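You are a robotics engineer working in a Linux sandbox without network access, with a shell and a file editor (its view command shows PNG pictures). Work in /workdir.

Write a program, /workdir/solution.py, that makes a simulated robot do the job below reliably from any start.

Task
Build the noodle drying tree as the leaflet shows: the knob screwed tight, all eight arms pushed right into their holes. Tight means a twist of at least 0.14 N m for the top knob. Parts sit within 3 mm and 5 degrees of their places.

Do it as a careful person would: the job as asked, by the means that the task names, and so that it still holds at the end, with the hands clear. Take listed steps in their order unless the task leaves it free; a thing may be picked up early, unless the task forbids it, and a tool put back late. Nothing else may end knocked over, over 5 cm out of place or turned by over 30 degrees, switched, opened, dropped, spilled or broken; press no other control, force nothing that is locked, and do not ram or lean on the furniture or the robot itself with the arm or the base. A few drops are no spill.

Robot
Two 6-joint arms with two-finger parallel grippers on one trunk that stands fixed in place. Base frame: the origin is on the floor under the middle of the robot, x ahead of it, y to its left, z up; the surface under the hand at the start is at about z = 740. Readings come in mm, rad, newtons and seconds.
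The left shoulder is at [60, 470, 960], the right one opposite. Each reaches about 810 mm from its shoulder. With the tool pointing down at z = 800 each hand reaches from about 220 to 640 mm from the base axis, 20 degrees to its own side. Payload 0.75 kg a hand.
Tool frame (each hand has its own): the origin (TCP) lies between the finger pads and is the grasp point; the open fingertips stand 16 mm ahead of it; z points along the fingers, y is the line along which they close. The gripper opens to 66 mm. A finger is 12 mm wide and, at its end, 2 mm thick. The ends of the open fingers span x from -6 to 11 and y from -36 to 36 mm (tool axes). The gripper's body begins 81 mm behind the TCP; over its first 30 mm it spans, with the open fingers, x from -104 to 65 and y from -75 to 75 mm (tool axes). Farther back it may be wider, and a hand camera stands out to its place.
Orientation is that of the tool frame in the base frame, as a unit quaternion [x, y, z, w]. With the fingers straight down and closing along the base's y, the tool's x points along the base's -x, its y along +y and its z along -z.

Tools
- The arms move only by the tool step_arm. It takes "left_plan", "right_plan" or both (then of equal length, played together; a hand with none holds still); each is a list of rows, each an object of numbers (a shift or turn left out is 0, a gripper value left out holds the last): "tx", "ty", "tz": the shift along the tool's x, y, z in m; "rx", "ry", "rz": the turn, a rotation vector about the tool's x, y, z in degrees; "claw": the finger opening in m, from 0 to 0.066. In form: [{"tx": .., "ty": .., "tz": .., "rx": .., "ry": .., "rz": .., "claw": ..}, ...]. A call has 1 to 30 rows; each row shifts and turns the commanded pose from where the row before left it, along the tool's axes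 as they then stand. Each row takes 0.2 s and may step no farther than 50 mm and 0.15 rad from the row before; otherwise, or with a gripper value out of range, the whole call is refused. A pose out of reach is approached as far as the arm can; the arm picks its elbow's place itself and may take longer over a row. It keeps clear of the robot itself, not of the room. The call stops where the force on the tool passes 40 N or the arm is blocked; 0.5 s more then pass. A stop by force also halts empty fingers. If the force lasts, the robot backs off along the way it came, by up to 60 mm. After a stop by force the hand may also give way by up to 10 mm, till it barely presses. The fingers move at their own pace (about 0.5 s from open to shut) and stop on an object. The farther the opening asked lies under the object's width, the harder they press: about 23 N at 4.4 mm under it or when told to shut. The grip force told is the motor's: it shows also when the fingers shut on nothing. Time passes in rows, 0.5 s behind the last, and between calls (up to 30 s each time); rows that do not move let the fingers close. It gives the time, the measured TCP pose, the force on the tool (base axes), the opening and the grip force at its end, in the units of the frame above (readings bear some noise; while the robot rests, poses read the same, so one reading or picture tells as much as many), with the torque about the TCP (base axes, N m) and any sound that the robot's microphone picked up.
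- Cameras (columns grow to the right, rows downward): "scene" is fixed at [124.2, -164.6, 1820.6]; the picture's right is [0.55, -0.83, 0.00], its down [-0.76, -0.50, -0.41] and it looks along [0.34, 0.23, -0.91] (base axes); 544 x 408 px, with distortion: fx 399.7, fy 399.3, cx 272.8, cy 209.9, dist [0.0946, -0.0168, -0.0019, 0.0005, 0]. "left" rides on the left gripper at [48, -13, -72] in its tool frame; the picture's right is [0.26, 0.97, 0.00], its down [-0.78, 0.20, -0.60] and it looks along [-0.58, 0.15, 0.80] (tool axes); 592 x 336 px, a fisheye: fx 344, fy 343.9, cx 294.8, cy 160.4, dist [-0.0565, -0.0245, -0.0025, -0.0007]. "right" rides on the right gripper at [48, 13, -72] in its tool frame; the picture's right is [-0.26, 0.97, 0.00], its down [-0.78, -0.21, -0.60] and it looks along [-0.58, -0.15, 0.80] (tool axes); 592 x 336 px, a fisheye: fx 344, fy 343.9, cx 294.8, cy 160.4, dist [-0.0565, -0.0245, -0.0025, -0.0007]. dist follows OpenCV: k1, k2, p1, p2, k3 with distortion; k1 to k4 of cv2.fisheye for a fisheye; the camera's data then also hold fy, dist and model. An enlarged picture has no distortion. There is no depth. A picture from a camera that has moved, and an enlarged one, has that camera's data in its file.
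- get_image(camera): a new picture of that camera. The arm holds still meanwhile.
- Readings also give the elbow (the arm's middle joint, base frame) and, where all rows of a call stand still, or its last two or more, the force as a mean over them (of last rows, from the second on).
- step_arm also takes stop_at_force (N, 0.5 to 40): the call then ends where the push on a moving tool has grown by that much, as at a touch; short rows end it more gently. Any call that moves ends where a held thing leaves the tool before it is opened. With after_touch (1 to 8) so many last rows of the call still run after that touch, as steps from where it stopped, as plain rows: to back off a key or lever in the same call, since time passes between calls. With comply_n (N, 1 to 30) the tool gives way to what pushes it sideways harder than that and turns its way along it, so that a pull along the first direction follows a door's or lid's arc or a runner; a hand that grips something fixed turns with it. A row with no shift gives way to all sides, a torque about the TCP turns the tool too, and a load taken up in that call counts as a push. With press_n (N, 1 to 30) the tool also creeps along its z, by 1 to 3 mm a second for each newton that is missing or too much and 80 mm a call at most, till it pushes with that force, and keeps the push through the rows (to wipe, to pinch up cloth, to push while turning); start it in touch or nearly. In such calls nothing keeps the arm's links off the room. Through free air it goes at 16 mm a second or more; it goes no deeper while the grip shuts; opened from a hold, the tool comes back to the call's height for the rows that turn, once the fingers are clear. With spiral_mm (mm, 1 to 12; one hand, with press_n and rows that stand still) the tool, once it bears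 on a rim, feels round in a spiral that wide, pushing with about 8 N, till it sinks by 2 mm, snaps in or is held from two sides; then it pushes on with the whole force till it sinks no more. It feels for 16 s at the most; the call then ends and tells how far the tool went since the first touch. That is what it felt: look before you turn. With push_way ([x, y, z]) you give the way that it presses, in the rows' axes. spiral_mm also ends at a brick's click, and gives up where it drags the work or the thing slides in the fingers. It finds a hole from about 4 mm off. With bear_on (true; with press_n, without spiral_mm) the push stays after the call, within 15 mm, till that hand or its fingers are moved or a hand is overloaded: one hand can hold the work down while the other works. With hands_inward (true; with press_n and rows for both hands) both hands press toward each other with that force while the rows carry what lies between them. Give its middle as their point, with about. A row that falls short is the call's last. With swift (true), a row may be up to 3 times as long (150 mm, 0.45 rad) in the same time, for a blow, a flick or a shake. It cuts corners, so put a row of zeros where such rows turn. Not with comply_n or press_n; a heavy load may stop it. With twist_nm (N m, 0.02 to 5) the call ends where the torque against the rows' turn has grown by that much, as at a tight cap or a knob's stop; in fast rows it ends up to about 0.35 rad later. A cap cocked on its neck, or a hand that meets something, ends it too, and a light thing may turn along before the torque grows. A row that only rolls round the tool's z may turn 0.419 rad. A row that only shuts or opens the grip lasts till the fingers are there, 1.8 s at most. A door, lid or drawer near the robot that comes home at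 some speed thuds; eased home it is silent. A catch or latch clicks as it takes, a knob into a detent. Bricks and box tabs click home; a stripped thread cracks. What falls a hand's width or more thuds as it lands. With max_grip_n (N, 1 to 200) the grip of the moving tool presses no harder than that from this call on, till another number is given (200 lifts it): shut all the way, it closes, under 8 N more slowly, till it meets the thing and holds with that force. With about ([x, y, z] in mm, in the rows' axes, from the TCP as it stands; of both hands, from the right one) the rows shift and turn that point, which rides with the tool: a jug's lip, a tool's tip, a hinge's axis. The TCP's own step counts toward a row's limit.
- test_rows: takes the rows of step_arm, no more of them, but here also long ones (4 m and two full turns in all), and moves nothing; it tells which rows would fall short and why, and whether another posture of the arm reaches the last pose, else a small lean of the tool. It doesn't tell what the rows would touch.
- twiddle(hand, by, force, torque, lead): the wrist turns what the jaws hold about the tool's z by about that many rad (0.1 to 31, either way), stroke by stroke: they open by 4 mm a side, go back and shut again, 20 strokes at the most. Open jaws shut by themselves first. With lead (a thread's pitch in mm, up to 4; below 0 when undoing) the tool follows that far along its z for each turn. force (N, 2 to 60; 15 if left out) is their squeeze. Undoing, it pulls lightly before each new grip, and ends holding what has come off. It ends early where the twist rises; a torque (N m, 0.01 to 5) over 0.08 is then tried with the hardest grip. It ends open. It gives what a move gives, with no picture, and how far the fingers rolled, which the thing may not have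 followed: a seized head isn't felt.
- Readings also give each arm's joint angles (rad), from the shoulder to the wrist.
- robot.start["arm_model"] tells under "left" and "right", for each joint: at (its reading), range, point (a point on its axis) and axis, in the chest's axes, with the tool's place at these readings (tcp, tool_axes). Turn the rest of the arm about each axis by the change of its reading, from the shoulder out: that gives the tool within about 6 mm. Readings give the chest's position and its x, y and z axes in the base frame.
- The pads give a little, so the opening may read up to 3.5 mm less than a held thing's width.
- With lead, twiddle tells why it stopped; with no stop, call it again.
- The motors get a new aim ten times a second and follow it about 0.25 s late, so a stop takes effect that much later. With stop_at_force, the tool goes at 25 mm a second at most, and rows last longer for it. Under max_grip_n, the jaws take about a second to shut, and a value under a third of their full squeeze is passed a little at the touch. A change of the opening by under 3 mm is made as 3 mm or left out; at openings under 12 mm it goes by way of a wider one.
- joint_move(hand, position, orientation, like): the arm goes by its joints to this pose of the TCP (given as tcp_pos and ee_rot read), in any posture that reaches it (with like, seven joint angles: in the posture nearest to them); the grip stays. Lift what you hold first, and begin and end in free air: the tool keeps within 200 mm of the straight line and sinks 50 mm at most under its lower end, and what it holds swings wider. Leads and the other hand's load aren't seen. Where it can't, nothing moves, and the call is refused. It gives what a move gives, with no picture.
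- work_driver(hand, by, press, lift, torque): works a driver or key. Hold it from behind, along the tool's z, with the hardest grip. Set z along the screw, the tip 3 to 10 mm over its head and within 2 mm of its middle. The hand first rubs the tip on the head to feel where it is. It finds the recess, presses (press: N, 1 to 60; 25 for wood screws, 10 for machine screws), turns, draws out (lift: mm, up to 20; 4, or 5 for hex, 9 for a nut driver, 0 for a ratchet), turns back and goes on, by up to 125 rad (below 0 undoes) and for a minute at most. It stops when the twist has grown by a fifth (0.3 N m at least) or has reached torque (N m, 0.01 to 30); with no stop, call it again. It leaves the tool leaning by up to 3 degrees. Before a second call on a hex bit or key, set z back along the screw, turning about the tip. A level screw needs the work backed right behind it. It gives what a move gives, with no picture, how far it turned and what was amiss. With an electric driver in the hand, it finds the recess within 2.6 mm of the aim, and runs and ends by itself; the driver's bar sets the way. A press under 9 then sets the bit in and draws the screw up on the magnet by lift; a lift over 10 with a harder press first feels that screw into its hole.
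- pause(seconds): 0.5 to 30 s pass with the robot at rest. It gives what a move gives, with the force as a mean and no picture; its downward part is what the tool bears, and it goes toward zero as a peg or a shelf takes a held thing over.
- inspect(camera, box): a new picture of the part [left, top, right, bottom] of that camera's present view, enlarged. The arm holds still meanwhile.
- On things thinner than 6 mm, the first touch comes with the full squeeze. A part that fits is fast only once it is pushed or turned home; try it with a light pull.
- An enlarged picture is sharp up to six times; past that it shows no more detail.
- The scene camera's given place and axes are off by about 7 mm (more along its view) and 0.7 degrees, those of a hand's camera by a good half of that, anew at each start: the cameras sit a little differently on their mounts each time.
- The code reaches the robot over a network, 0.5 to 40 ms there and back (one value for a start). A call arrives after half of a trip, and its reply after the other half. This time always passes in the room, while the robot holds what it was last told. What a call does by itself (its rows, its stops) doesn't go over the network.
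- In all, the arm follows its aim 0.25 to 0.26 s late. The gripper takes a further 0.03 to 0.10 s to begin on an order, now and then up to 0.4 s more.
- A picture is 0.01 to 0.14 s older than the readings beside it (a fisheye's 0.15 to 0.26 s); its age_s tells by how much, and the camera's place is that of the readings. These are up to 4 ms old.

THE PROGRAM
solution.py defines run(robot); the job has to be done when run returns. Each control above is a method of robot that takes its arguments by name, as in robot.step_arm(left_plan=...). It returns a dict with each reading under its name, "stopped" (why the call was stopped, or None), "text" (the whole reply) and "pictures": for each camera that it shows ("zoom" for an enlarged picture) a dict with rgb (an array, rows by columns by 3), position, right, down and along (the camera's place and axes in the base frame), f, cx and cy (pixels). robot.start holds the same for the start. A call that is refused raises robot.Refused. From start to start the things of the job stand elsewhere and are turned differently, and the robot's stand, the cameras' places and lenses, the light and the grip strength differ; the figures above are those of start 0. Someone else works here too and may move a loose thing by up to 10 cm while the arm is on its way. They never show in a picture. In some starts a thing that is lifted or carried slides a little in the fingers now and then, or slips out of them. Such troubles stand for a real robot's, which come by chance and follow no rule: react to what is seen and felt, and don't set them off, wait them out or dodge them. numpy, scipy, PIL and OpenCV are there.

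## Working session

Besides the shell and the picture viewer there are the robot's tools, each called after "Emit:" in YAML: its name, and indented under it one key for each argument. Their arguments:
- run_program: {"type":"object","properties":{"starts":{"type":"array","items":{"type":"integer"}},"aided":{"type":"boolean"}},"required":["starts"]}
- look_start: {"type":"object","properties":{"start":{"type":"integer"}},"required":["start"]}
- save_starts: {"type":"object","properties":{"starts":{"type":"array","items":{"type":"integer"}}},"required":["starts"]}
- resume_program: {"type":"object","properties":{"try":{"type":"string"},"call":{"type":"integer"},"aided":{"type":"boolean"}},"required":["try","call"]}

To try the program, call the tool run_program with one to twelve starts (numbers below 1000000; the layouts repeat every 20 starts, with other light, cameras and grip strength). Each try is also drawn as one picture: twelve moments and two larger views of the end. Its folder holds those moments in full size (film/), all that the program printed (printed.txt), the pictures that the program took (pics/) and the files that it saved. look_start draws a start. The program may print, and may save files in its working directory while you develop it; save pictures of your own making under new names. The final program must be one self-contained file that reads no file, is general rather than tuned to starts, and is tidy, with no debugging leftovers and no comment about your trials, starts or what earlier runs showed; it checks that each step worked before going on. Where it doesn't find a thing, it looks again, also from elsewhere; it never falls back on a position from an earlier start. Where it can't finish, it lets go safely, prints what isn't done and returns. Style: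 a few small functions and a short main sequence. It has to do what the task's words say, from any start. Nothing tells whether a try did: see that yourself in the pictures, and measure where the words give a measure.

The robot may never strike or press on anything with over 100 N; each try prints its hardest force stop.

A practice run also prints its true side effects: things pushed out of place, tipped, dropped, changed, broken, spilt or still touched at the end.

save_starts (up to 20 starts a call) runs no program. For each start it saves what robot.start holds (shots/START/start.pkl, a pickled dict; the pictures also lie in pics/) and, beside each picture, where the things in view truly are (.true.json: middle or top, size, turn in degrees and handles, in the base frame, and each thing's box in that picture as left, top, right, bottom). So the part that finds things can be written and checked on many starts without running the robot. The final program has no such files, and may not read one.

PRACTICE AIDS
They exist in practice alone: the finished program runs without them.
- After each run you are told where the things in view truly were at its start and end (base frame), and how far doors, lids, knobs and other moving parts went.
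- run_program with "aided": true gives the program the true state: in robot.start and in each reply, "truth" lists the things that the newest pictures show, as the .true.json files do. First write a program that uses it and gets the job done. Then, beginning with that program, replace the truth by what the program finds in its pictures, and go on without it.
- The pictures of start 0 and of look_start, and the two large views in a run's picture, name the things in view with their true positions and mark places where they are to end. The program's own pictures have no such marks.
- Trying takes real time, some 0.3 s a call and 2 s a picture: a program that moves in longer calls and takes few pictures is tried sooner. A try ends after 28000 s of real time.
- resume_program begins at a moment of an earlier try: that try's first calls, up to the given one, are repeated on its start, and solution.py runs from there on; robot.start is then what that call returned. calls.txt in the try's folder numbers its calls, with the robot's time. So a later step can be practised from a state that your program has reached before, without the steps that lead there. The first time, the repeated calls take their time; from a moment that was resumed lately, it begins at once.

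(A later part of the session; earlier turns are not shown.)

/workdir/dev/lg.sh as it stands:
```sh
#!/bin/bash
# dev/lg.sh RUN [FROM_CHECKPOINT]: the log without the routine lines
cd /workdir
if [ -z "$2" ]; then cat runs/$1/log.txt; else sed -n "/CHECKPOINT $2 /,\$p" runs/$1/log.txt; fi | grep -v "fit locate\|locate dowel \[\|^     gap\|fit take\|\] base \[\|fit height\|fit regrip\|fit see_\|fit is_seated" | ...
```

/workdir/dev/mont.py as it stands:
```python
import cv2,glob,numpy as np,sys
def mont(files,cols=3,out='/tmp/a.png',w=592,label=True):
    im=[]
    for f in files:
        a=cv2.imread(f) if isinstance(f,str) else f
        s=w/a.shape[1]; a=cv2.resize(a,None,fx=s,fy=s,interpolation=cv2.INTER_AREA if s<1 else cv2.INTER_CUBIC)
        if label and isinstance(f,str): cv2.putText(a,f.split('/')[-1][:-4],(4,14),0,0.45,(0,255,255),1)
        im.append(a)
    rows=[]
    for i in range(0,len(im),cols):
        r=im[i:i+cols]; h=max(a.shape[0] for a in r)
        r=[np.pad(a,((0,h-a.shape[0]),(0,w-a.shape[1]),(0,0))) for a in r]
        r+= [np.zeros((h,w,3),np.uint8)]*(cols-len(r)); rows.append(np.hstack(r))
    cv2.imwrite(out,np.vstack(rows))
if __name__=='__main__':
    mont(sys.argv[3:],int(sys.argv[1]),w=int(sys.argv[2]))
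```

Emit:
run_program:
  starts: [22,23,25,26,28,29,30,31]
  aided: true

```text
start 22: the program ran to its end; ended at 2435 s after 1355 calls; force stops 0; side effects: none; picture: runs/050_start22/film.png
truly, at the start (base frame, mm): weighted tree base middle [467.0, -35.0, 756.0], turned 72.0 degrees; square post middle [438.0, 375.0, 765.0], turned -90.0 degrees; long sleeve middle [430.0, 330.0, 798.0], turned 83.0 degrees; dark hub middle [321.0, 304.0, 760.0], turned -16.0 degrees; short sleeve middle [602.0, 277.0, 760.0], turned -127.0 degrees; red hub middle [455.0, 229.0, 760.0], turned -88.0 degrees; thick washer middle [506.0, 312.0, 752.0], turned 109.0 degrees; dowel arm middle [421.0, -182.0, 762.0], turned -7.0 degrees; dowel arm middle [417.0, -217.0, 762.0], turned -7.0 degrees; dowel arm middle [413.0, -252.0, 762.0], turned -7.0 degrees; dowel arm middle [409.0, -286.0, 762.0], turned -7.0 degrees; dowel arm middle [405.0, -321.0, 762.0], turned -7.0 degrees; dowel arm middle [401.0, -356.0, 762.0], turned -7.0 degrees; dowel arm middle [397.0, -391.0, 762.0], turned -7.0 degrees; dowel arm middle [393.0, -425.0, 762.0], turned -7.0 degrees; top knob middle [465.0, 161.0, 762.0], turned -179.0 degrees
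truly, at the end (base frame, mm): weighted tree base middle [340.0, -52.0, 756.0], turned 68.0 degrees; long sleeve middle [340.0, -52.0, 822.0], turned 83.0 degrees; dark hub middle [340.0, -52.0, 884.0], turned -22.0 degrees; short sleeve middle [340.0, -52.0, 916.0], turned -151.0 degrees; red hub middle [340.0, -51.0, 948.0], turned 157.0 degrees; thick washer middle [340.0, -51.0, 965.0], turned 101.0 degrees; dowel arm middle [416.0, -84.0, 881.0], turned -23.0 degrees; dowel arm middle [370.0, 24.0, 881.0], turned -111.0 degrees; dowel arm middle [308.0, -127.0, 881.0], turned -113.0 degrees; dowel arm middle [264.0, -20.0, 881.0], turned 157.0 degrees; dowel arm middle [416.0, -20.0, 945.0], turned 22.0 degrees; dowel arm middle [371.0, -127.0, 945.0], turned -67.0 degrees; dowel arm middle [307.0, 24.0, 945.0], turned 114.0 degrees; dowel arm middle [264.0, -81.0, 945.0], turned -158.0 degrees; top knob middle [340.0, -51.0, 984.0], turned -123.0 degrees

start 23: the program ran to its end; ended at 478 s after 282 calls; force stops 0; side effects: hw tree post is still touched; picture: runs/050_start23/film.png
truly, at the start (base frame, mm): weighted tree base middle [444.0, 77.0, 756.0], turned -98.0 degrees; square post middle [437.0, 475.0, 765.0], turned -90.0 degrees; long sleeve middle [544.0, 360.0, 798.0], turned 175.0 degrees; dark hub middle [332.0, 372.0, 760.0], turned 13.0 degrees; short sleeve middle [582.0, 412.0, 760.0], turned 29.0 degrees; red hub middle [334.0, 243.0, 760.0], turned -180.0 degrees; thick washer middle [492.0, 425.0, 752.0], turned 58.0 degrees; dowel arm middle [401.0, -70.0, 762.0], turned 10.0 degrees; dowel arm middle [407.0, -105.0, 762.0], turned 10.0 degrees; dowel arm middle [413.0, -139.0, 762.0], turned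 10.0 degrees; dowel arm middle [419.0, -173.0, 762.0], turned 10.0 degrees; dowel arm middle [425.0, -208.0, 762.0], turned 10.0 degrees; dowel arm middle [432.0, -242.0, 762.0], turned 10.0 degrees; dowel arm middle [438.0, -277.0, 762.0], turned 10.0 degrees; dowel arm middle [444.0, -311.0, 762.0], turned 10.0 degrees; top knob middle [452.0, 233.0, 762.0], turned -179.0 degrees
truly, at the end (base frame, mm): weighted tree base middle [444.0, 77.0, 756.0], turned -98.0 degrees; square post middle [438.0, 469.0, 1064.0], turned -90.0 degrees; long sleeve middle [544.0, 360.0, 798.0], turned 175.0 degrees; dark hub middle [332.0, 372.0, 760.0], turned 13.0 degrees; short sleeve middle [582.0, 412.0, 760.0], turned 29.0 degrees; red hub middle [334.0, 243.0, 760.0], turned -180.0 degrees; thick washer middle [492.0, 425.0, 752.0], turned 58.0 degrees; dowel arm middle [401.0, -70.0, 762.0], turned 10.0 degrees; dowel arm middle [407.0, -105.0, 762.0], turned 10.0 degrees; dowel arm middle [413.0, -139.0, 762.0], turned 10.0 degrees; dowel arm middle [419.0, -173.0, 762.0], turned 10.0 degrees; dowel arm middle [425.0, -208.0, 762.0], turned 10.0 degrees; dowel arm middle [432.0, -242.0, 762.0], turned 10.0 degrees; dowel arm middle [438.0, -277.0, 762.0], turned 10.0 degrees; dowel arm middle [444.0, -311.0, 762.0], turned 10.0 degrees; top knob middle [452.0, 233.0, 762.0], turned -179.0 degrees
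Stopped: it did not work out in many tries. Not done: post, long sleeve, dark hub, short sleeve, red hub, washer, knob, arm, arm, arm, arm, arm, arm, arm, arm, last check of the arms.

start 25: the program ran to its end; ended at 2314 s after 1312 calls; force stops 0; side effects: hw tree arm5 is still touched; picture: runs/050_start25/film.png
truly, at the start (base frame, mm): weighted tree base middle [491.0, -72.0, 756.0], turned -112.0 degrees; square post middle [489.0, 333.0, 765.0], turned -96.0 degrees; long sleeve middle [563.0, 236.0, 798.0], turned 134.0 degrees; dark hub middle [361.0, 263.0, 760.0], turned 1.0 degrees; short sleeve middle [704.0, 217.0, 760.0], turned -168.0 degrees; red hub middle [506.0, 151.0, 760.0], turned 5.0 degrees; thick washer middle [483.0, 243.0, 752.0], turned -96.0 degrees; dowel arm middle [508.0, -219.0, 762.0], turned 1.0 degrees; dowel arm middle [509.0, -254.0, 762.0], turned 1.0 degrees; dowel arm middle [510.0, -289.0, 762.0], turned 1.0 degrees; dowel arm middle [511.0, -324.0, 762.0], turned 1.0 degrees; dowel arm middle [512.0, -359.0, 762.0], turned 1.0 degrees; dowel arm middle [513.0, -394.0, 762.0], turned 1.0 degrees; dowel arm middle [514.0, -429.0, 762.0], turned 1.0 degrees; dowel arm middle [514.0, -464.0, 762.0], turned 1.0 degrees; top knob middle [474.0, 75.0, 762.0], turned 83.0 degrees
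truly, at the end (base frame, mm): weighted tree base middle [383.0, -70.0, 756.0], turned -118.0 degrees; long sleeve middle [382.0, -70.0, 822.0], turned 44.0 degrees; dark hub middle [382.0, -70.0, 884.0], turned -29.0 degrees; short sleeve middle [382.0, -70.0, 916.0], turned -154.0 degrees; red hub middle [381.0, -70.0, 948.0], turned 62.0 degrees; thick washer middle [381.0, -70.0, 965.0], turned -58.0 degrees; dowel arm middle [454.0, -110.0, 881.0], turned -29.0 degrees; dowel arm middle [421.0, 3.0, 881.0], turned 62.0 degrees; dowel arm middle [344.0, -143.0, 881.0], turned 63.0 degrees; dowel arm middle [311.0, -28.0, 881.0], turned 149.0 degrees; dowel arm middle [516.0, 54.0, 744.0], turned 3.0 degrees; dowel arm middle [372.0, -468.0, 1027.0], turned 0.0 degrees; dowel arm middle [513.0, -429.0, 762.0], turned 1.0 degrees; dowel arm middle [514.0, -463.0, 762.0], turned 2.0 degrees; top knob middle [381.0, -70.0, 984.0], turned 129.0 degrees; dowel board middle [511.0, -341.0, 751.0], turned -89.0 degrees
Stopped: it did not work out in many tries. Not done: arm, arm, arm, arm, last check of the arms.

start 26: the program ran to its end; ended at 2805 s after 1571 calls; force stops 0; side effects: none; picture: runs/050_start26/film.png
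truly, at the start (base frame, mm): weighted tree base middle [504.0, 70.0, 756.0], turned -163.0 degrees; square post middle [527.0, 486.0, 765.0], turned -99.0 degrees; long sleeve middle [599.0, 393.0, 798.0], turned -136.0 degrees; dark hub middle [402.0, 442.0, 760.0], turned 166.0 degrees; short sleeve middle [648.0, 232.0, 755.0], turned 77.0 degrees; red hub middle [366.0, 308.0, 760.0], turned -142.0 degrees; thick washer middle [534.0, 379.0, 752.0], turned -118.0 degrees; dowel arm middle [481.0, -83.0, 762.0], turned 9.0 degrees; dowel arm middle [487.0, -117.0, 762.0], turned 9.0 degrees; dowel arm middle [493.0, -152.0, 762.0], turned 9.0 degrees; dowel arm middle [498.0, -186.0, 762.0], turned 9.0 degrees; dowel arm middle [504.0, -221.0, 762.0], turned 9.0 degrees; dowel arm middle [510.0, -256.0, 762.0], turned 9.0 degrees; dowel arm middle [515.0, -290.0, 762.0], turned 9.0 degrees; dowel arm middle [521.0, -325.0, 762.0], turned 9.0 degrees; top knob middle [457.0, 241.0, 762.0], turned 40.0 degrees
truly, at the end (base frame, mm): weighted tree base middle [379.0, 108.0, 756.0], turned -161.0 degrees; square post middle [379.0, 108.0, 863.0], turned -160.0 degrees; long sleeve middle [379.0, 108.0, 822.0], turned 108.0 degrees; dark hub middle [379.0, 108.0, 884.0], turned -160.0 degrees; short sleeve middle [379.0, 107.0, 916.0], turned -145.0 degrees; red hub middle [380.0, 107.0, 948.0], turned -68.0 degrees; thick washer middle [380.0, 107.0, 965.0], turned -120.0 degrees; dowel arm middle [458.0, 133.0, 881.0], turned -163.0 degrees; dowel arm middle [406.0, 30.0, 881.0], turned 109.0 degrees; dowel arm middle [353.0, 185.0, 881.0], turned 108.0 degrees; dowel arm middle [302.0, 81.0, 881.0], turned 19.0 degrees; dowel arm middle [455.0, 75.0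, 945.0], turned -24.0 degrees; dowel arm middle [413.0, 183.0, 945.0], turned 66.0 degrees; dowel arm middle [345.0, 32.0, 945.0], turned 64.0 degrees; dowel arm middle [305.0, 140.0, 945.0], turned 156.0 degrees; top knob middle [380.0, 107.0, 984.0], turned 22.0 degrees

start 28: the program ran to its end; ended at 3474 s after 1765 calls; force stops 0; side effects: hw tree arm6 on the floor; picture: runs/050_start28/film.png
truly, at the start (base frame, mm): weighted tree base middle [488.0, -94.0, 756.0], turned -2.0 degrees; square post middle [494.0, 324.0, 765.0], turned -82.0 degrees; long sleeve middle [589.0, 242.0, 798.0], turned 173.0 degrees; dark hub middle [386.0, 245.0, 760.0], turned 158.0 degrees; short sleeve middle [593.0, 85.0, 768.0], turned -144.0 degrees; red hub middle [413.0, 141.0, 760.0], turned 156.0 degrees; thick washer middle [507.0, 193.0, 752.0], turned 90.0 degrees; dowel arm middle [532.0, -231.0, 762.0], turned -6.0 degrees; dowel arm middle [528.0, -266.0, 762.0], turned -6.0 degrees; dowel arm middle [525.0, -301.0, 762.0], turned -6.0 degrees; dowel arm middle [521.0, -336.0, 762.0], turned -6.0 degrees; dowel arm middle [517.0, -371.0, 762.0], turned -6.0 degrees; dowel arm middle [514.0, -405.0, 762.0], turned -6.0 degrees; dowel arm middle [510.0, -440.0, 762.0], turned -6.0 degrees; dowel arm middle [506.0, -475.0, 762.0], turned -6.0 degrees; top knob middle [449.0, 58.0, 762.0], turned 105.0 degrees
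truly, at the end (base frame, mm): weighted tree base middle [369.0, -76.0, 756.0], turned -1.0 degrees; long sleeve middle [369.0, -76.0, 822.0], turned -157.0 degrees; dark hub middle [369.0, -75.0, 884.0], turned 88.0 degrees; short sleeve middle [369.0, -76.0, 916.0], turned -107.0 degrees; red hub middle [369.0, -76.0, 948.0], turned 89.0 degrees; thick washer middle [369.0, -75.0, 964.0], turned 126.0 degrees; dowel arm middle [451.0, -80.0, 881.0], turned -4.0 degrees; dowel arm middle [372.0, 6.0, 881.0], turned 88.0 degrees; dowel arm middle [369.0, -157.0, 881.0], turned 91.0 degrees; dowel arm middle [287.0, -72.0, 881.0], turned -3.0 degrees; dowel arm middle [428.0, -18.0, 945.0], turned -135.0 degrees; dowel arm middle [415.0, -126.0, 776.0], turned -68.0 degrees; dowel arm middle [250.0, -59.0, 41.0], turned -8.0 degrees; dowel arm middle [310.0, -132.0, 945.0], turned 43.0 degrees; top knob middle [369.0, -75.0, 984.0], turned 33.0 degrees
Stopped: it did not work out in many tries. Not done: last check of the arms.

start 29: the program ran to its end; ended at 3601 s after 1814 calls; force stops 0; side effects: none; picture: runs/050_start29/film.png
truly, at the start (base frame, mm): weighted tree base middle [474.0, 14.0, 756.0], turned -169.0 degrees; square post middle [438.0, 425.0, 765.0], turned -90.0 degrees; long sleeve middle [445.0, 352.0, 798.0], turned 40.0 degrees; dark hub middle [353.0, 361.0, 760.0], turned -132.0 degrees; short sleeve middle [567.0, 152.0, 764.0], turned -17.0 degrees; red hub middle [389.0, 160.0, 759.0], turned 128.0 degrees; thick washer middle [522.0, 352.0, 752.0], turned -40.0 degrees; dowel arm middle [390.0, -121.0, 762.0], turned 3.0 degrees; dowel arm middle [392.0, -155.0, 762.0], turned 3.0 degrees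; dowel arm middle [393.0, -190.0, 762.0], turned 3.0 degrees; dowel arm middle [395.0, -225.0, 762.0], turned 3.0 degrees; dowel arm middle [397.0, -260.0, 762.0], turned 3.0 degrees; dowel arm middle [398.0, -295.0, 762.0], turned 3.0 degrees; dowel arm middle [400.0, -330.0, 762.0], turned 3.0 degrees; dowel arm middle [401.0, -365.0, 762.0], turned 3.0 degrees; top knob middle [450.0, 265.0, 762.0], turned 103.0 degrees
truly, at the end (base frame, mm): weighted tree base middle [336.0, 20.0, 756.0], turned -164.0 degrees; long sleeve middle [336.0, 20.0, 822.0], turned -79.0 degrees; dark hub middle [336.0, 20.0, 884.0], turned 106.0 degrees; short sleeve middle [336.0, 20.0, 916.0], turned 45.0 degrees; red hub middle [336.0, 20.0, 948.0], turned -165.0 degrees; thick washer middle [336.0, 20.0, 965.0], turned -170.0 degrees; dowel arm middle [416.0, 40.0, 881.0], turned 13.0 degrees; dowel arm middle [359.0, -59.0, 881.0], turned -74.0 degrees; dowel arm middle [314.0, 99.0, 881.0], turned 106.0 degrees; dowel arm middle [258.0, -2.0, 881.0], turned -164.0 degrees; dowel arm middle [406.0, -21.0, 945.0], turned -30.0 degrees; dowel arm middle [365.0, -87.0, 745.0], turned -175.0 degrees; top knob middle [336.0, 20.0, 984.0], turned 85.0 degrees
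Stopped: it did not work out in many tries. Not done: last check of the arms.

start 30: the program ran to its end; ended at 3792 s after 1991 calls; force stops 0; side effects: none; picture: runs/050_start30/film.png
truly, at the start (base frame, mm): weighted tree base middle [445.0, 25.0, 756.0], turned 40.0 degrees; square post middle [400.0, 454.0, 765.0], turned -82.0 degrees; long sleeve middle [504.0, 357.0, 798.0], turned 50.0 degrees; dark hub middle [385.0, 341.0, 760.0], turned 88.0 degrees; short sleeve middle [533.0, 213.0, 768.0], turned -24.0 degrees; red hub middle [288.0, 206.0, 758.0], turned 17.0 degrees; thick washer middle [470.0, 417.0, 752.0], turned 35.0 degrees; dowel arm middle [449.0, -136.0, 762.0], turned 3.0 degrees; dowel arm middle [451.0, -171.0, 762.0], turned 3.0 degrees; dowel arm middle [452.0, -206.0, 762.0], turned 3.0 degrees; dowel arm middle [454.0, -241.0, 762.0], turned 3.0 degrees; dowel arm middle [456.0, -276.0, 762.0], turned 3.0 degrees; dowel arm middle [457.0, -311.0, 762.0], turned 3.0 degrees; dowel arm middle [459.0, -346.0, 762.0], turned 3.0 degrees; dowel arm middle [461.0, -380.0, 762.0], turned 3.0 degrees; top knob middle [359.0, 231.0, 762.0], turned -119.0 degrees
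truly, at the end (base frame, mm): weighted tree base middle [357.0, 73.0, 756.0], turned 41.0 degrees; long sleeve middle [357.0, 74.0, 822.0], turned -76.0 degrees; dark hub middle [357.0, 73.0, 884.0], turned 131.0 degrees; short sleeve middle [357.0, 74.0, 916.0], turned 110.0 degrees; red hub middle [357.0, 73.0, 948.0], turned 130.0 degrees; thick washer middle [357.0, 73.0, 964.0], turned 58.0 degrees; dowel arm middle [418.0, 129.0, 881.0], turned 43.0 degrees; dowel arm middle [412.0, 13.0, 881.0], turned 133.0 degrees; dowel arm middle [304.0, 137.0, 881.0], turned 129.0 degrees; dowel arm middle [293.0, 22.0, 881.0], turned 38.0 degrees; dowel arm middle [444.0, 63.0, 943.0], turned -8.0 degrees; dowel arm middle [413.0, 182.0, 768.0], turned -131.0 degrees; dowel arm middle [816.0, 139.0, 745.0], turned -67.0 degrees; dowel arm middle [275.0, 81.0, 945.0], turned 174.0 degrees; top knob middle [357.0, 73.0, 984.0], turned -119.0 degrees; hub board middle [413.0, 341.0, 751.0], turned -82.0 degrees
Stopped: it did not work out in many tries. Not done: last check of the arms.

start 31: the simulator could not run this start; take another
```

```bash
cd /workdir; awk 'NR%8==1' /tmp/mem.out | tr '\n' ';'; echo; W=170 dev/lg.sh 050_start23 | head -20; echo; W=230 dev/lg.sh 050_start28 13 | grep -v "^CHECK" | head -90
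```

```text
12:14:10 378 1 0.03;12:22:10 1199 17 0.61;12:30:10 1136 15 0.55;12:38:10 1181 15 1.15;12:46:10 1179 15 1.88;12:54:11 1183 15 1.69;13:02:11 1183 15 1.24;13:10:11 963 11 1.26;13:18:11 816 9 1.38;13:26:12 815 9 1.63;13:34:12 768 9 1.86;13:42:12 610 5 1.26;13:50:12 478 3 1.00;13:58:13 470 3 1.00;14:06:13 470 3 1.01;14:14:13 468 3 1.01;14:22:13 468 3 1.00;14:30:13 467 3 1.00;14:38:13 466 3 1.00;14:46:13 464 3 1.02;14:54:14 463 3 1.00;15:02:14 463 3 1.00;15:10:14 462 3 1.00;15:18:14 462 3 1.00;15:26:14 461 3 1.00;
[78 t128 c6] sweep [475.36 360.66 744.  ]
survey [('parts board', [430.0, 361.0, 744.0]), ('dowel board', [415.0, -192.0, 744.0]), ('base', [438.0, 77.0, 756.0]), ('post', [433.0, 476.0, 766.0]), ('red hub', [329
CHECKPOINT 1 at call 105 t=174 cpu=30
[109 t201 c30] locate post [433.75 476.14 765.99] z[ 1. -0. -0.] yaw 89.7  | TRUE post [437.0, 475.0, 765.0] y-90.0 t90 [758.0, 772.0]
[109 t201 c30] take post left lean 68 h -39 open 30 at [433.75 476.14 765.99]
       fit sight base 0.72 d [-1.42  0.65  1.14] [-0.   -0.    0.29] | post 0.48 d [-3.75  1.25  0.04] [-0.69 -0.05  3.27]
Trying again: the post did not go in.
     at counted>mount>seat_part>enter>back_out
       fit sight base 0.74 d [-1.08  1.01 -0.01] [0.   0.   0.14] | post 0.47 d [-2.67  0.45 -0.8 ] [-0.68 -3.31  0.55]
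Trying again: the post did not go in.
     at counted>mount>seat_part>enter>back_out
       fit sight base 0.75 d [-0.89  0.3   0.95] [-0.    0.    0.16] | post 0.42 d [ 1.65 -0.68  1.14] [0.63 2.99 0.38]
Trying again: the post did not go in.
     at counted>mount>seat_part>enter>back_out
[231 t426 c35] put down post
Trying again: no place to put the post down.
     at counted>mount>give_up_grip>set_aside>put_down
[235 t429 c36] put down post
Trying again: no place to put the post down.
     at counted>mount>give_up_grip>set_aside>put_down

[1105 t2016 c115] take dowel right lean 70 h 27 open 25 at [ 525.36 -371.41  762.76]
[1124 t2050 c116] take dowel left lean 60 h 50 open 25 at [ 486.93   -1.3  1029.47]
       fit sight base 0.78 d [-0.67  0.48  0.62] [ 0.    0.   -0.45] | dowel 0.88 d [ 1.62 -1.32 -0.87] [ 0.16 -0.13 -0.84]
[1173 t2136 c119]   height 17.4 off [ 2.53 -0.91] tilt [-1.17 -0.93] TRUE h 17.2 dz 0.0 hub [364.0, -79.0, 948.0] y89.0 dowel y-137.0 t106
[1176 t2139 c120]   height 16.6 off [1.6  0.35] tilt [-1.73 -1.56] TRUE h 16.4 dz 2.0 hub [362.0, -81.0, 949.0] y89.0 dowel y-137.0 t106
[1179 t2142 c120]   height 7.7 off [-0.91  1.43] tilt [-0.8  -1.48] TRUE h 1.5 dz 3.0 hub [368.0, -75.0, 948.0] y88.0 dowel y-137.0 t106
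[1182 t2146 c120]   height -0.1 off [-0.42 -0.14] tilt [-1.04 -1.58] TRUE h -1.3 dz 3.0 hub [365.0, -81.0, 948.0] y88.0 dowel y-137.0 t106
[1202 t2189 c122] seated dowel True [ 2.36  0.57 -0.07] TRUE h 0.1 dz -3.0 hub [368.0, -76.0, 948.0] y88.0 dowel y-137.0 t106 ALL d-91:0.0 d-3:0.2 d88:0.1 d177:0.1 r43:0.1
[1206 t2197 c123] take dowel right lean 75 h 26 open 25 at [ 521.62 -406.33  762.36]
       fit sight base 0.40 d [-0.81  1.04  0.49] [ 0.  -0.  -0.4] | dowel 0.85 d [-2.09  1.51  0.89] [-0.29 -0.27 -0.18]
[1247 t2266 c126]   height 15.8 off [3.15 1.49] tilt [-1.59  1.08] TRUE h 15.7 dz 0.0 hub [364.0, -71.0, 948.0] y87.0 dowel y-47.0 t16
[1250 t2271 c126]   height 4.6 off [-1.13 -0.49] tilt [-0.36  0.09] TRUE h 5.1 dz 1.0 hub [368.0, -75.0, 948.0] y87.0 dowel y-48.0 t16
[1253 t2274 c126]   height -0.7 off [ 0.94 -0.42] tilt [-0.73  0.57] TRUE h -0.5 dz 0.0 hub [367.0, -74.0, 948.0] y86.0 dowel y-48.0 t16
[1269 t2302 c128] seated dowel True [3.38 0.1  1.14] TRUE h 0.2 dz -3.0 hub [368.0, -75.0, 948.0] y87.0 dowel y-49.0 t18 ALL d-91:0.0 d-3:0.2 d88:0.1 d177:0.1 r-49:0.2 r42:-0.5
[1273 t2309 c129] take dowel right lean 60 h 7 open 25 at [ 518.08 -441.26  762.14]
       fit sight base 0.84 d [ 0.13 -2.14  0.3 ] [ 0.   -0.    0.05] | dowel 0.81 d [-0.32 -0.35  0.1 ] [-0.47 -0.39  0.1 ]
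[1310 t2372 c131]   height 16.1 off [ 0.97 -1.41] tilt [ 0.74 -0.71] TRUE h 15.8 dz 1.0 hub [371.0, -79.0, 948.0] y87.0 dowel y132.0 t31
[1313 t2376 c132]   height 11.0 off [-0.63 -0.37] tilt [ 0.49 -0.67] TRUE h 9.4 dz 2.0 hub [370.0, -78.0, 948.0] y86.0 dowel y132.0 t31
[1316 t2380 c132]   height 1.5 off [-1.33 -1.35] tilt [ 0.6  -0.13] TRUE h 0.8 dz 2.0 hub [371.0, -76.0, 948.0] y88.0 dowel y132.0 t31
[1319 t2383 c132]   height 0.6 off [0.85 0.05] tilt [ 1.24 -0.79] TRUE h -0.6 dz 1.0 hub [373.0, -79.0, 948.0] y88.0 dowel y133.0 t31
[1335 t2411 c134] seated dowel True [ 3.06 -0.63  1.17] TRUE h 0.8 dz -3.0 hub [369.0, -76.0, 948.0] y87.0 dowel y132.0 t36 ALL d-90:0.0 d-3:0.2 d88:-0.9 d177:0.1 r-48:0.1 r43:0.1 r133:0.8
[1339 t2419 c135] take dowel right lean 75 h 17 open 25 at [ 514.63 -476.69  761.29]
       fit sight base 0.76 d [0.11 0.77 0.01] [-0.   -0.   -0.16] | dowel 0.87 d [-2.21 -1.08  1.38] [-0.08  0.09  0.29]
[1377 t2482 c138]   height 10.2 off [-0.37 -1.26] tilt [0.29 0.18] TRUE h 9.3 dz 0.0 hub [369.0, -76.0, 948.0] y90.0 dowel y42.0 t1
[1380 t2486 c139]   height 0.1 off [0.14 0.37] tilt [0.25 0.2 ] TRUE h -0.7 dz 0.0 hub [369.0, -76.0, 948.0] y89.0 dowel y43.0 t1
[1395 t2510 c140] seated dowel True [ 3.48 -1.29  0.9 ] TRUE h -0.7 dz -3.0 hub [369.0, -76.0, 948.0] y89.0 dowel y43.0 t3 ALL d-90:0.0 d-3:0.2 d88:-0.9 d178:0.1 r-136:-0.7 r45:0.7
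[1403 t2522 c142] seated dowel True [ 3.46 -1.58  0.91] TRUE h -0.7 dz -3.0 hub [369.0, -76.0, 948.0] y89.0 dowel y43.0 t3 ALL d-90:0.0 d-3:0.2 d88:-0.9 d178:0.1 r-136:-0.7 r45:0.7
Trying again: the dowel or the tree is not seen where it should be.
     at counted>mount>is_seated>see_in_hub>measure>measure
[1415 t2540 c144] sweep [318.62 -15.81 740.  ]
Trying again: no hand can take the dowel.
     at counted>mount>fetch>pick
Trying again: no hand can take the dowel.
     at counted>mount>fetch>pick
Trying again: no hand can take the dowel.
     at counted>mount>fetch>pick
[1516 t2795 c211] locate dowel None 
[1516 t2795 c211] sweep [398.65  89.2  740.  ]
Trying again: no hand can take the dowel.
     at counted>mount>fetch>pick
Trying again: no hand can take the dowel.
     at counted>mount>fetch>pick
Trying again: no hand can take the dowel.
     at counted>mount>fetch>pick
Trying again: no hand can take the dowel.
     at counted>mount>fetch>pick
Trying again: no hand can take the dowel.
     at counted>mount>fetch>pick
Trying again: no hand can take the dowel.
     at counted>mount>fetch>pick
Trying again: no hand can take the dowel.
     at counted>mount>fetch>pick
Trying again: no hand can take the dowel.
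     at counted>mount>fetch>pick
Trying again: no hand can take the dowel.
     at counted>mount>fetch>pick
Trying again: no hand can take the dowel.
     at counted>mount>fetch>pick
Trying again: no hand can take the dowel.
     at counted>mount>fetch>pick
Trying again: no hand can take the dowel.
     at counted>mount>fetch>pick
Stopped: it did not work out in many tries. Not done: last check of the arms.
```

```bash
cd /workdir; ps aux | grep python | grep -v grep | cut -c1-160; ls runs/050_start31 | head -30; tail -5 runs/050_start31/log.txt; tail -3 runs/050_start31/moves.txt; echo; awk '$1>=1335 && $1<=1396' runs/050_start28/moves.txt | cut -c1-170; ls runs/050_start28/dbg | awk -F_ '$1>=1335 && $1<=1403'
```

```text
cp_1.pkl
cp_2.pkl
cp_3.pkl
cp_4.pkl
cp_5.pkl
cp_6.pkl
cp_7.pkl
cp_8.pkl
cp_c0.pkl
cp_c105.pkl
cp_c124.pkl
cp_c155.pkl
cp_c162.pkl
cp_c186.pkl
cp_c193.pkl
cp_c222.pkl
cp_c258.pkl
cp_c263.pkl
cp_c294.pkl
cp_c329.pkl
cp_c333.pkl
cp_c359.pkl
cp_c388.pkl
cp_c393.pkl
cp_c420.pkl
cp_c449.pkl
cp_c453.pkl
cp_c476.pkl
cp_c539.pkl
cp_c572.pkl
Trying again: no place for the left camera.
     at counted>mount>is_seated>see_on_post>watch
Trying again: no place for the left camera.
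     at counted>mount>is_seated>see_on_post>watch
Stopped: it did not work out in many tries. Not done: knob, arm, arm, arm, arm, arm, arm, arm, arm, last check of the arms.
639 l roll -2.60 -> -2.60 None moved [ 0.4 -0.6 -2.5] F [ 5.9 -9.4  5.6] M [0.49 0.05 0.01]
640 l set_gap 46 -> 46.1 moved [ 0.   0.  -0.1] F [ 1.5 -2.7  0.1]
641 l roll 2.60 -> 2.57 None moved [-1.   0.8 -4.2] F [-3.6  4.2 -3.6] M [ 0.02 -0.11 -0.03]

1337 r locate>watch>travel len 370.5 miss [ 1.5 -0.   4.4] 0.5 dq [-0.11 -0.44 -0.36  0.19  0.29 -0.09] F [-2.3  0.3  0.6] gap 65.7
1340 r set_gap 25 -> 25.6 moved [ 0.3  0.1 -0.2] F [0.9 0.3 1.3]
1342 r pick>take>travel len 100.3 miss [1.3 0.8 1.8] 0.2 dq [-0.23 -0.1  -0.28  0.45  0.27 -0.61] F [ 2.2 -0.8  5.7] gap 25.6
1345 r pick>take>glide len 30.6 miss [0.7 1.7 0.9] 0.4 dq [-0.23 -0.16  0.13  0.05 -0.37 -0.28] F [-9.8  0.7  4.6] gap 25.6
1346 r pick>take>settle len 2.0 miss [1.3 0.8 0.7] 0.3 dq [-0.11  0.01 -0.19  0.07  0.    0.09] F [ 0.2  0.6 -1.8] gap 25.6
1347 r pick>take>settle len 1.6 miss [ 0.5 -0.   0.2] 0.2 dq [-0.02 -0.03  0.03  0.11 -0.17 -0.1 ] F [-3.9  0.5 -3.2] gap 25.6
1348 r pick>take>glide len 24.2 miss [ 2.8 -0.   2.9] 0.4 dq [-0.02 -0.16 -0.46  0.1   0.34 -0.39] F [-9.1  0.9  3.5] gap 25.6
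1349 r pick>take>settle len 6.1 miss [1.6 0.5 2.7] 0.5 dq [-0.07 -0.34  0.02  0.04 -0.19  0.08] F [-5.9  1.   4.5] gap 25.6
1350 r pick>take>settle len 3.1 miss [ 0.3 -1.1 -0.5] 0.2 dq [ 0.17  0.07  0.07 -0.1  -0.31  0.11] F [ 8.4  0.6 -2.3] gap 25.6
1351 r pick>take>settle len 1.1 miss [ 0.1 -0.1  0.4] 0.1 dq [-0.06 -0.05 -0.01  0.38  0.05 -0.41] F [ 3.8 -1.1 -1.3] gap 25.6
1352 r set_gap 0 -> 7.6 moved [-0.1  0.3  0.1] F [-4.9 -0.1  0. ]
1353 r fetch>pick>glide len 50.0 miss [-0.3 -0.2  0.2] 0.2 dq [-0.04 -0.09  0.13  0.31 -0.12 -0.48] F [ 0.3 -1.  -8.9] gap 7.6
1355 r seat_part>carry>travel len 403.1 miss [0.1 0.2 2.1] 0.4 dq [ 0.15 -0.27 -0.08 -0.39  0.04  0.48] F [-2.7 -0.7  1.8] gap 7.6
1356 r seat_part>carry>glide len 4.3 miss [-0.7 -0.1  1.5] 0.4 dq [ 0.06 -0.36  0.15 -0.33 -0.1   0.24] F [-5.4 -8.5 -1.3] gap 7.6
1360 l sight>watch>travel len 658.9 miss [-3.3  0.4  2.5] 0.1 dq [ 0.44 -0.38  0.03 -0.16  0.48  0.51] F [-2.2  9.6 -3.4] gap 65.9
1364 l sight>watch>travel len 128.7 miss [-1.2 -0.5  2.6] 0.4 dq [ 0.14 -0.27  0.   -0.03 -0.08  0.25] F [-8.2 14.2 -7.9] gap 65.9
1369 r enter>close_in>settle len 5.1 miss [0.4 0.6 0.3] 0.1 dq [ 0.05  0.07 -0.15 -0.15  0.01  0.06] F [-3.9 -8.1 -0.1] gap 7.6
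1370 r seat_part>enter>glide len 12.0 miss [ 0.8 -0.8  2. ] 0.4 dq [ 0.26 -0.39  0.13 -0.22 -0.17  0.57] F [ -6.4 -10.4  -1.9] gap 7.6
1371 r enter>close_in>settle len 3.5 miss [ 0.2 -0.9  1.3] 0.1 dq [ 0.16 -0.23  0.01 -0.19  0.16  0.27] F [-2.6 -6.6  0.2] gap 7.6
1372 r enter>close_in>settle len 1.3 miss [-0.   1.1  0.3] 0.4 dq [ 0.02  0.05 -0.09 -0.27 -0.12  0.52] F [-1.1  0.9 -0.8] gap 7.6
1373 r enter>close_in>settle len 1.0 miss [0.5 0.3 0.1] 0.2 dq [ 0.06  0.01 -0.01 -0.06 -0.14  0.01] F [-1.7 -0.3 -2.9] gap 7.6
1374 r enter>close_in>settle len 8.4 miss [-0.  -0.7  0.5] 0.3 dq [-0.01 -0.06 -0.05  0.14  0.26 -0.29] F [-6.7 -8.9 -3.1] gap 7.6
1375 r seat_part>push_in>glide len 5.0 miss [ 0.3 -0.4  0.4] 0.3 dq [ 0.03 -0.06  0.01  0.1   0.05 -0.31] F [-5.7 -9.6 -2.2] gap 7.6
1378 r seat_part>push_in>glide len 9.2 miss [ 0.2  0.9 -0.2] 0.2 dq [-0.06  0.11 -0.08  0.04 -0.14 -0.21] F [-7.4 -9.  -2.9] gap 7.6
1383 l seat_part>park>travel len 642.8 miss [ 1.6  1.3 -0.7] 0.3 dq [-0.02  0.63 -0.35  0.02  0.   -0.04] F [8.4 5.3 4.2] gap 65.9
1385 r set_gap 36 -> 35.7 moved [0.1 0.  0.1] F [ 0.1 -0.8 -1.1]
1386 r seat_part>let_go>glide len 45.0 miss [-0.1  0.5 -1.3] 0.1 dq [-0.07  0.2  -0.01  0.03 -0.06 -0.04] F [ 1.5  1.5 -8.1] gap 35.7
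1388 r see_in_hub>watch>travel len 143.1 miss [0.4 0.5 2. ] 0.6 dq [-0.06 -0.08 -0.38  0.1  -0.02 -0.41] F [ -8.4 -10.6  -9.4] gap 35.7
1389 r set_gap 66 -> 65.5 moved [0.  0.1 0. ] F [-4.8 -4.6 -4.2]
1393 r see_in_hub>watch>travel len 141.5 miss [ 1.  -0.5 -0.9] 0.3 dq [ 0.11  0.32 -0.12  0.14  0.09  0.01] F [8.6 3.5 4.8] gap 65.5
1335_0_see_in_hub.jpg
1335_1_see_in_hub.jpg
1339_0_locate.jpg
1344_0_take.jpg
1368_0_sight.jpg
1368_1_sight.jpg
1368_2_sight.jpg
1377_0_height_seen.jpg
1380_0_height_seen.jpg
1395_0_see_in_hub.jpg
1395_1_see_in_hub.jpg
1403_0_see_in_hub.jpg
1403_1_see_in_hub.jpg
```

```bash
cd /workdir/runs/050_start28/dbg; python3 /workdir/dev/mont.py 3 560 1335_0* 1368_0* 1368_1* 1368_2* 1377_0* 1380_0* 1395_0* 1395_1*; cat ../printed.txt | head; grep -n "thud\|sound\|clat" ../calls.txt | head; ls ../pics | tail -3; cat ../../050_start31/printed.txt | head -20; grep -v "fit \|     gap" ../../050_start31/log.txt | cut -c1-150 | tail -50 | head -24
```

```text
Stopped: it did not work out in many tries. Not done: last check of the arms.
989_zoom.png
992_zoom.json
992_zoom.png
Stopped: it did not work out in many tries. Not done: knob, arm, arm, arm, arm, arm, arm, arm, arm, last check of the arms.
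[393 t711 c48] seated short sleeve True [0. 0. 0.]  | TRUE post [337.0, 30.0, 863.0] y-168.0 t0 [748.0, 977.0] | TRUE short sleeve [337.0, 29.0, 916.0
CHECKPOINT 6 at call 393 t=711 cpu=48
[406 t733 c50] locate red hub [280.48 164.3  759.43] z[-0. -0.  1.] yaw 6.0  | TRUE red hub [279.0, 163.0, 760.0] y96.0 t0 [748.0, 772.0]
[406 t733 c50] take red hub left lean 25 h 8 open 66 at [280.48 164.3  759.43]
[453 t820 c54] seated red hub True [0. 0. 0.]  | TRUE post [337.0, 30.0, 863.0] y-168.0 t0 [748.0, 977.0] | TRUE red hub [337.0, 30.0, 948.0] y-168.0 
CHECKPOINT 7 at call 453 t=820 cpu=54
[466 t842 c55] locate washer [421.23 301.41 752.17] z[ 0. -0.  1.] yaw 0.0  | TRUE washer [420.0, 300.0, 752.0] y-5.0 t0 [748.0, 757.0]
[466 t842 c55] take washer left lean 20 h 16 open 56 at [421.23 301.41 752.17]
Trying again: the washer is no longer where it was.
     at counted>mount>fetch>pick>take
[476 t858 c56] base [338.5   31.64 755.95] z[-0.  0.  1.] yaw 11.8  | TRUE base [337.0, 31.0, 756.0] y102.0 t0 [740.0, 772.0]
[489 t879 c57] locate washer None  | TRUE washer [357.0, 305.0, 752.0] y-12.0 t0 [748.0, 757.0]
[489 t879 c57] sweep [421.23 301.41 740.  ]
[525 t930 c60] locate washer [358.81 306.52 752.15] z[ 0. -0.  1.] yaw 0.0  | TRUE washer [357.0, 305.0, 752.0] y-12.0 t0 [748.0, 757.0]
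[525 t930 c60] take washer left lean 20 h 16 open 56 at [358.81 306.52 752.15]
[577 t1020 c63] seated washer True [0. 0. 0.]  | TRUE post [337.0, 30.0, 863.0] y-168.0 t0 [748.0, 977.0] | TRUE washer [337.0, 29.0, 965.0] y-135.0 t
CHECKPOINT 8 at call 577 t=1020 cpu=63
[590 t1042 c67] locate knob [368.51 183.34 762.97] z[ 0. -0.  1.] yaw -0.0  | TRUE knob [367.0, 182.0, 762.0] y47.0 t0 [748.0, 777.0]
[590 t1042 c67] take knob left lean 0 h 10 open 46 at [368.51 183.34 762.97]
Trying again: the knob is not seen between the fingers.
     at counted>mount>seat_part>screw_down>regrip
Trying again: no place for the left camera.
     at counted>mount>is_seated>see_on_post>watch
Trying again: no place for the left camera.
```

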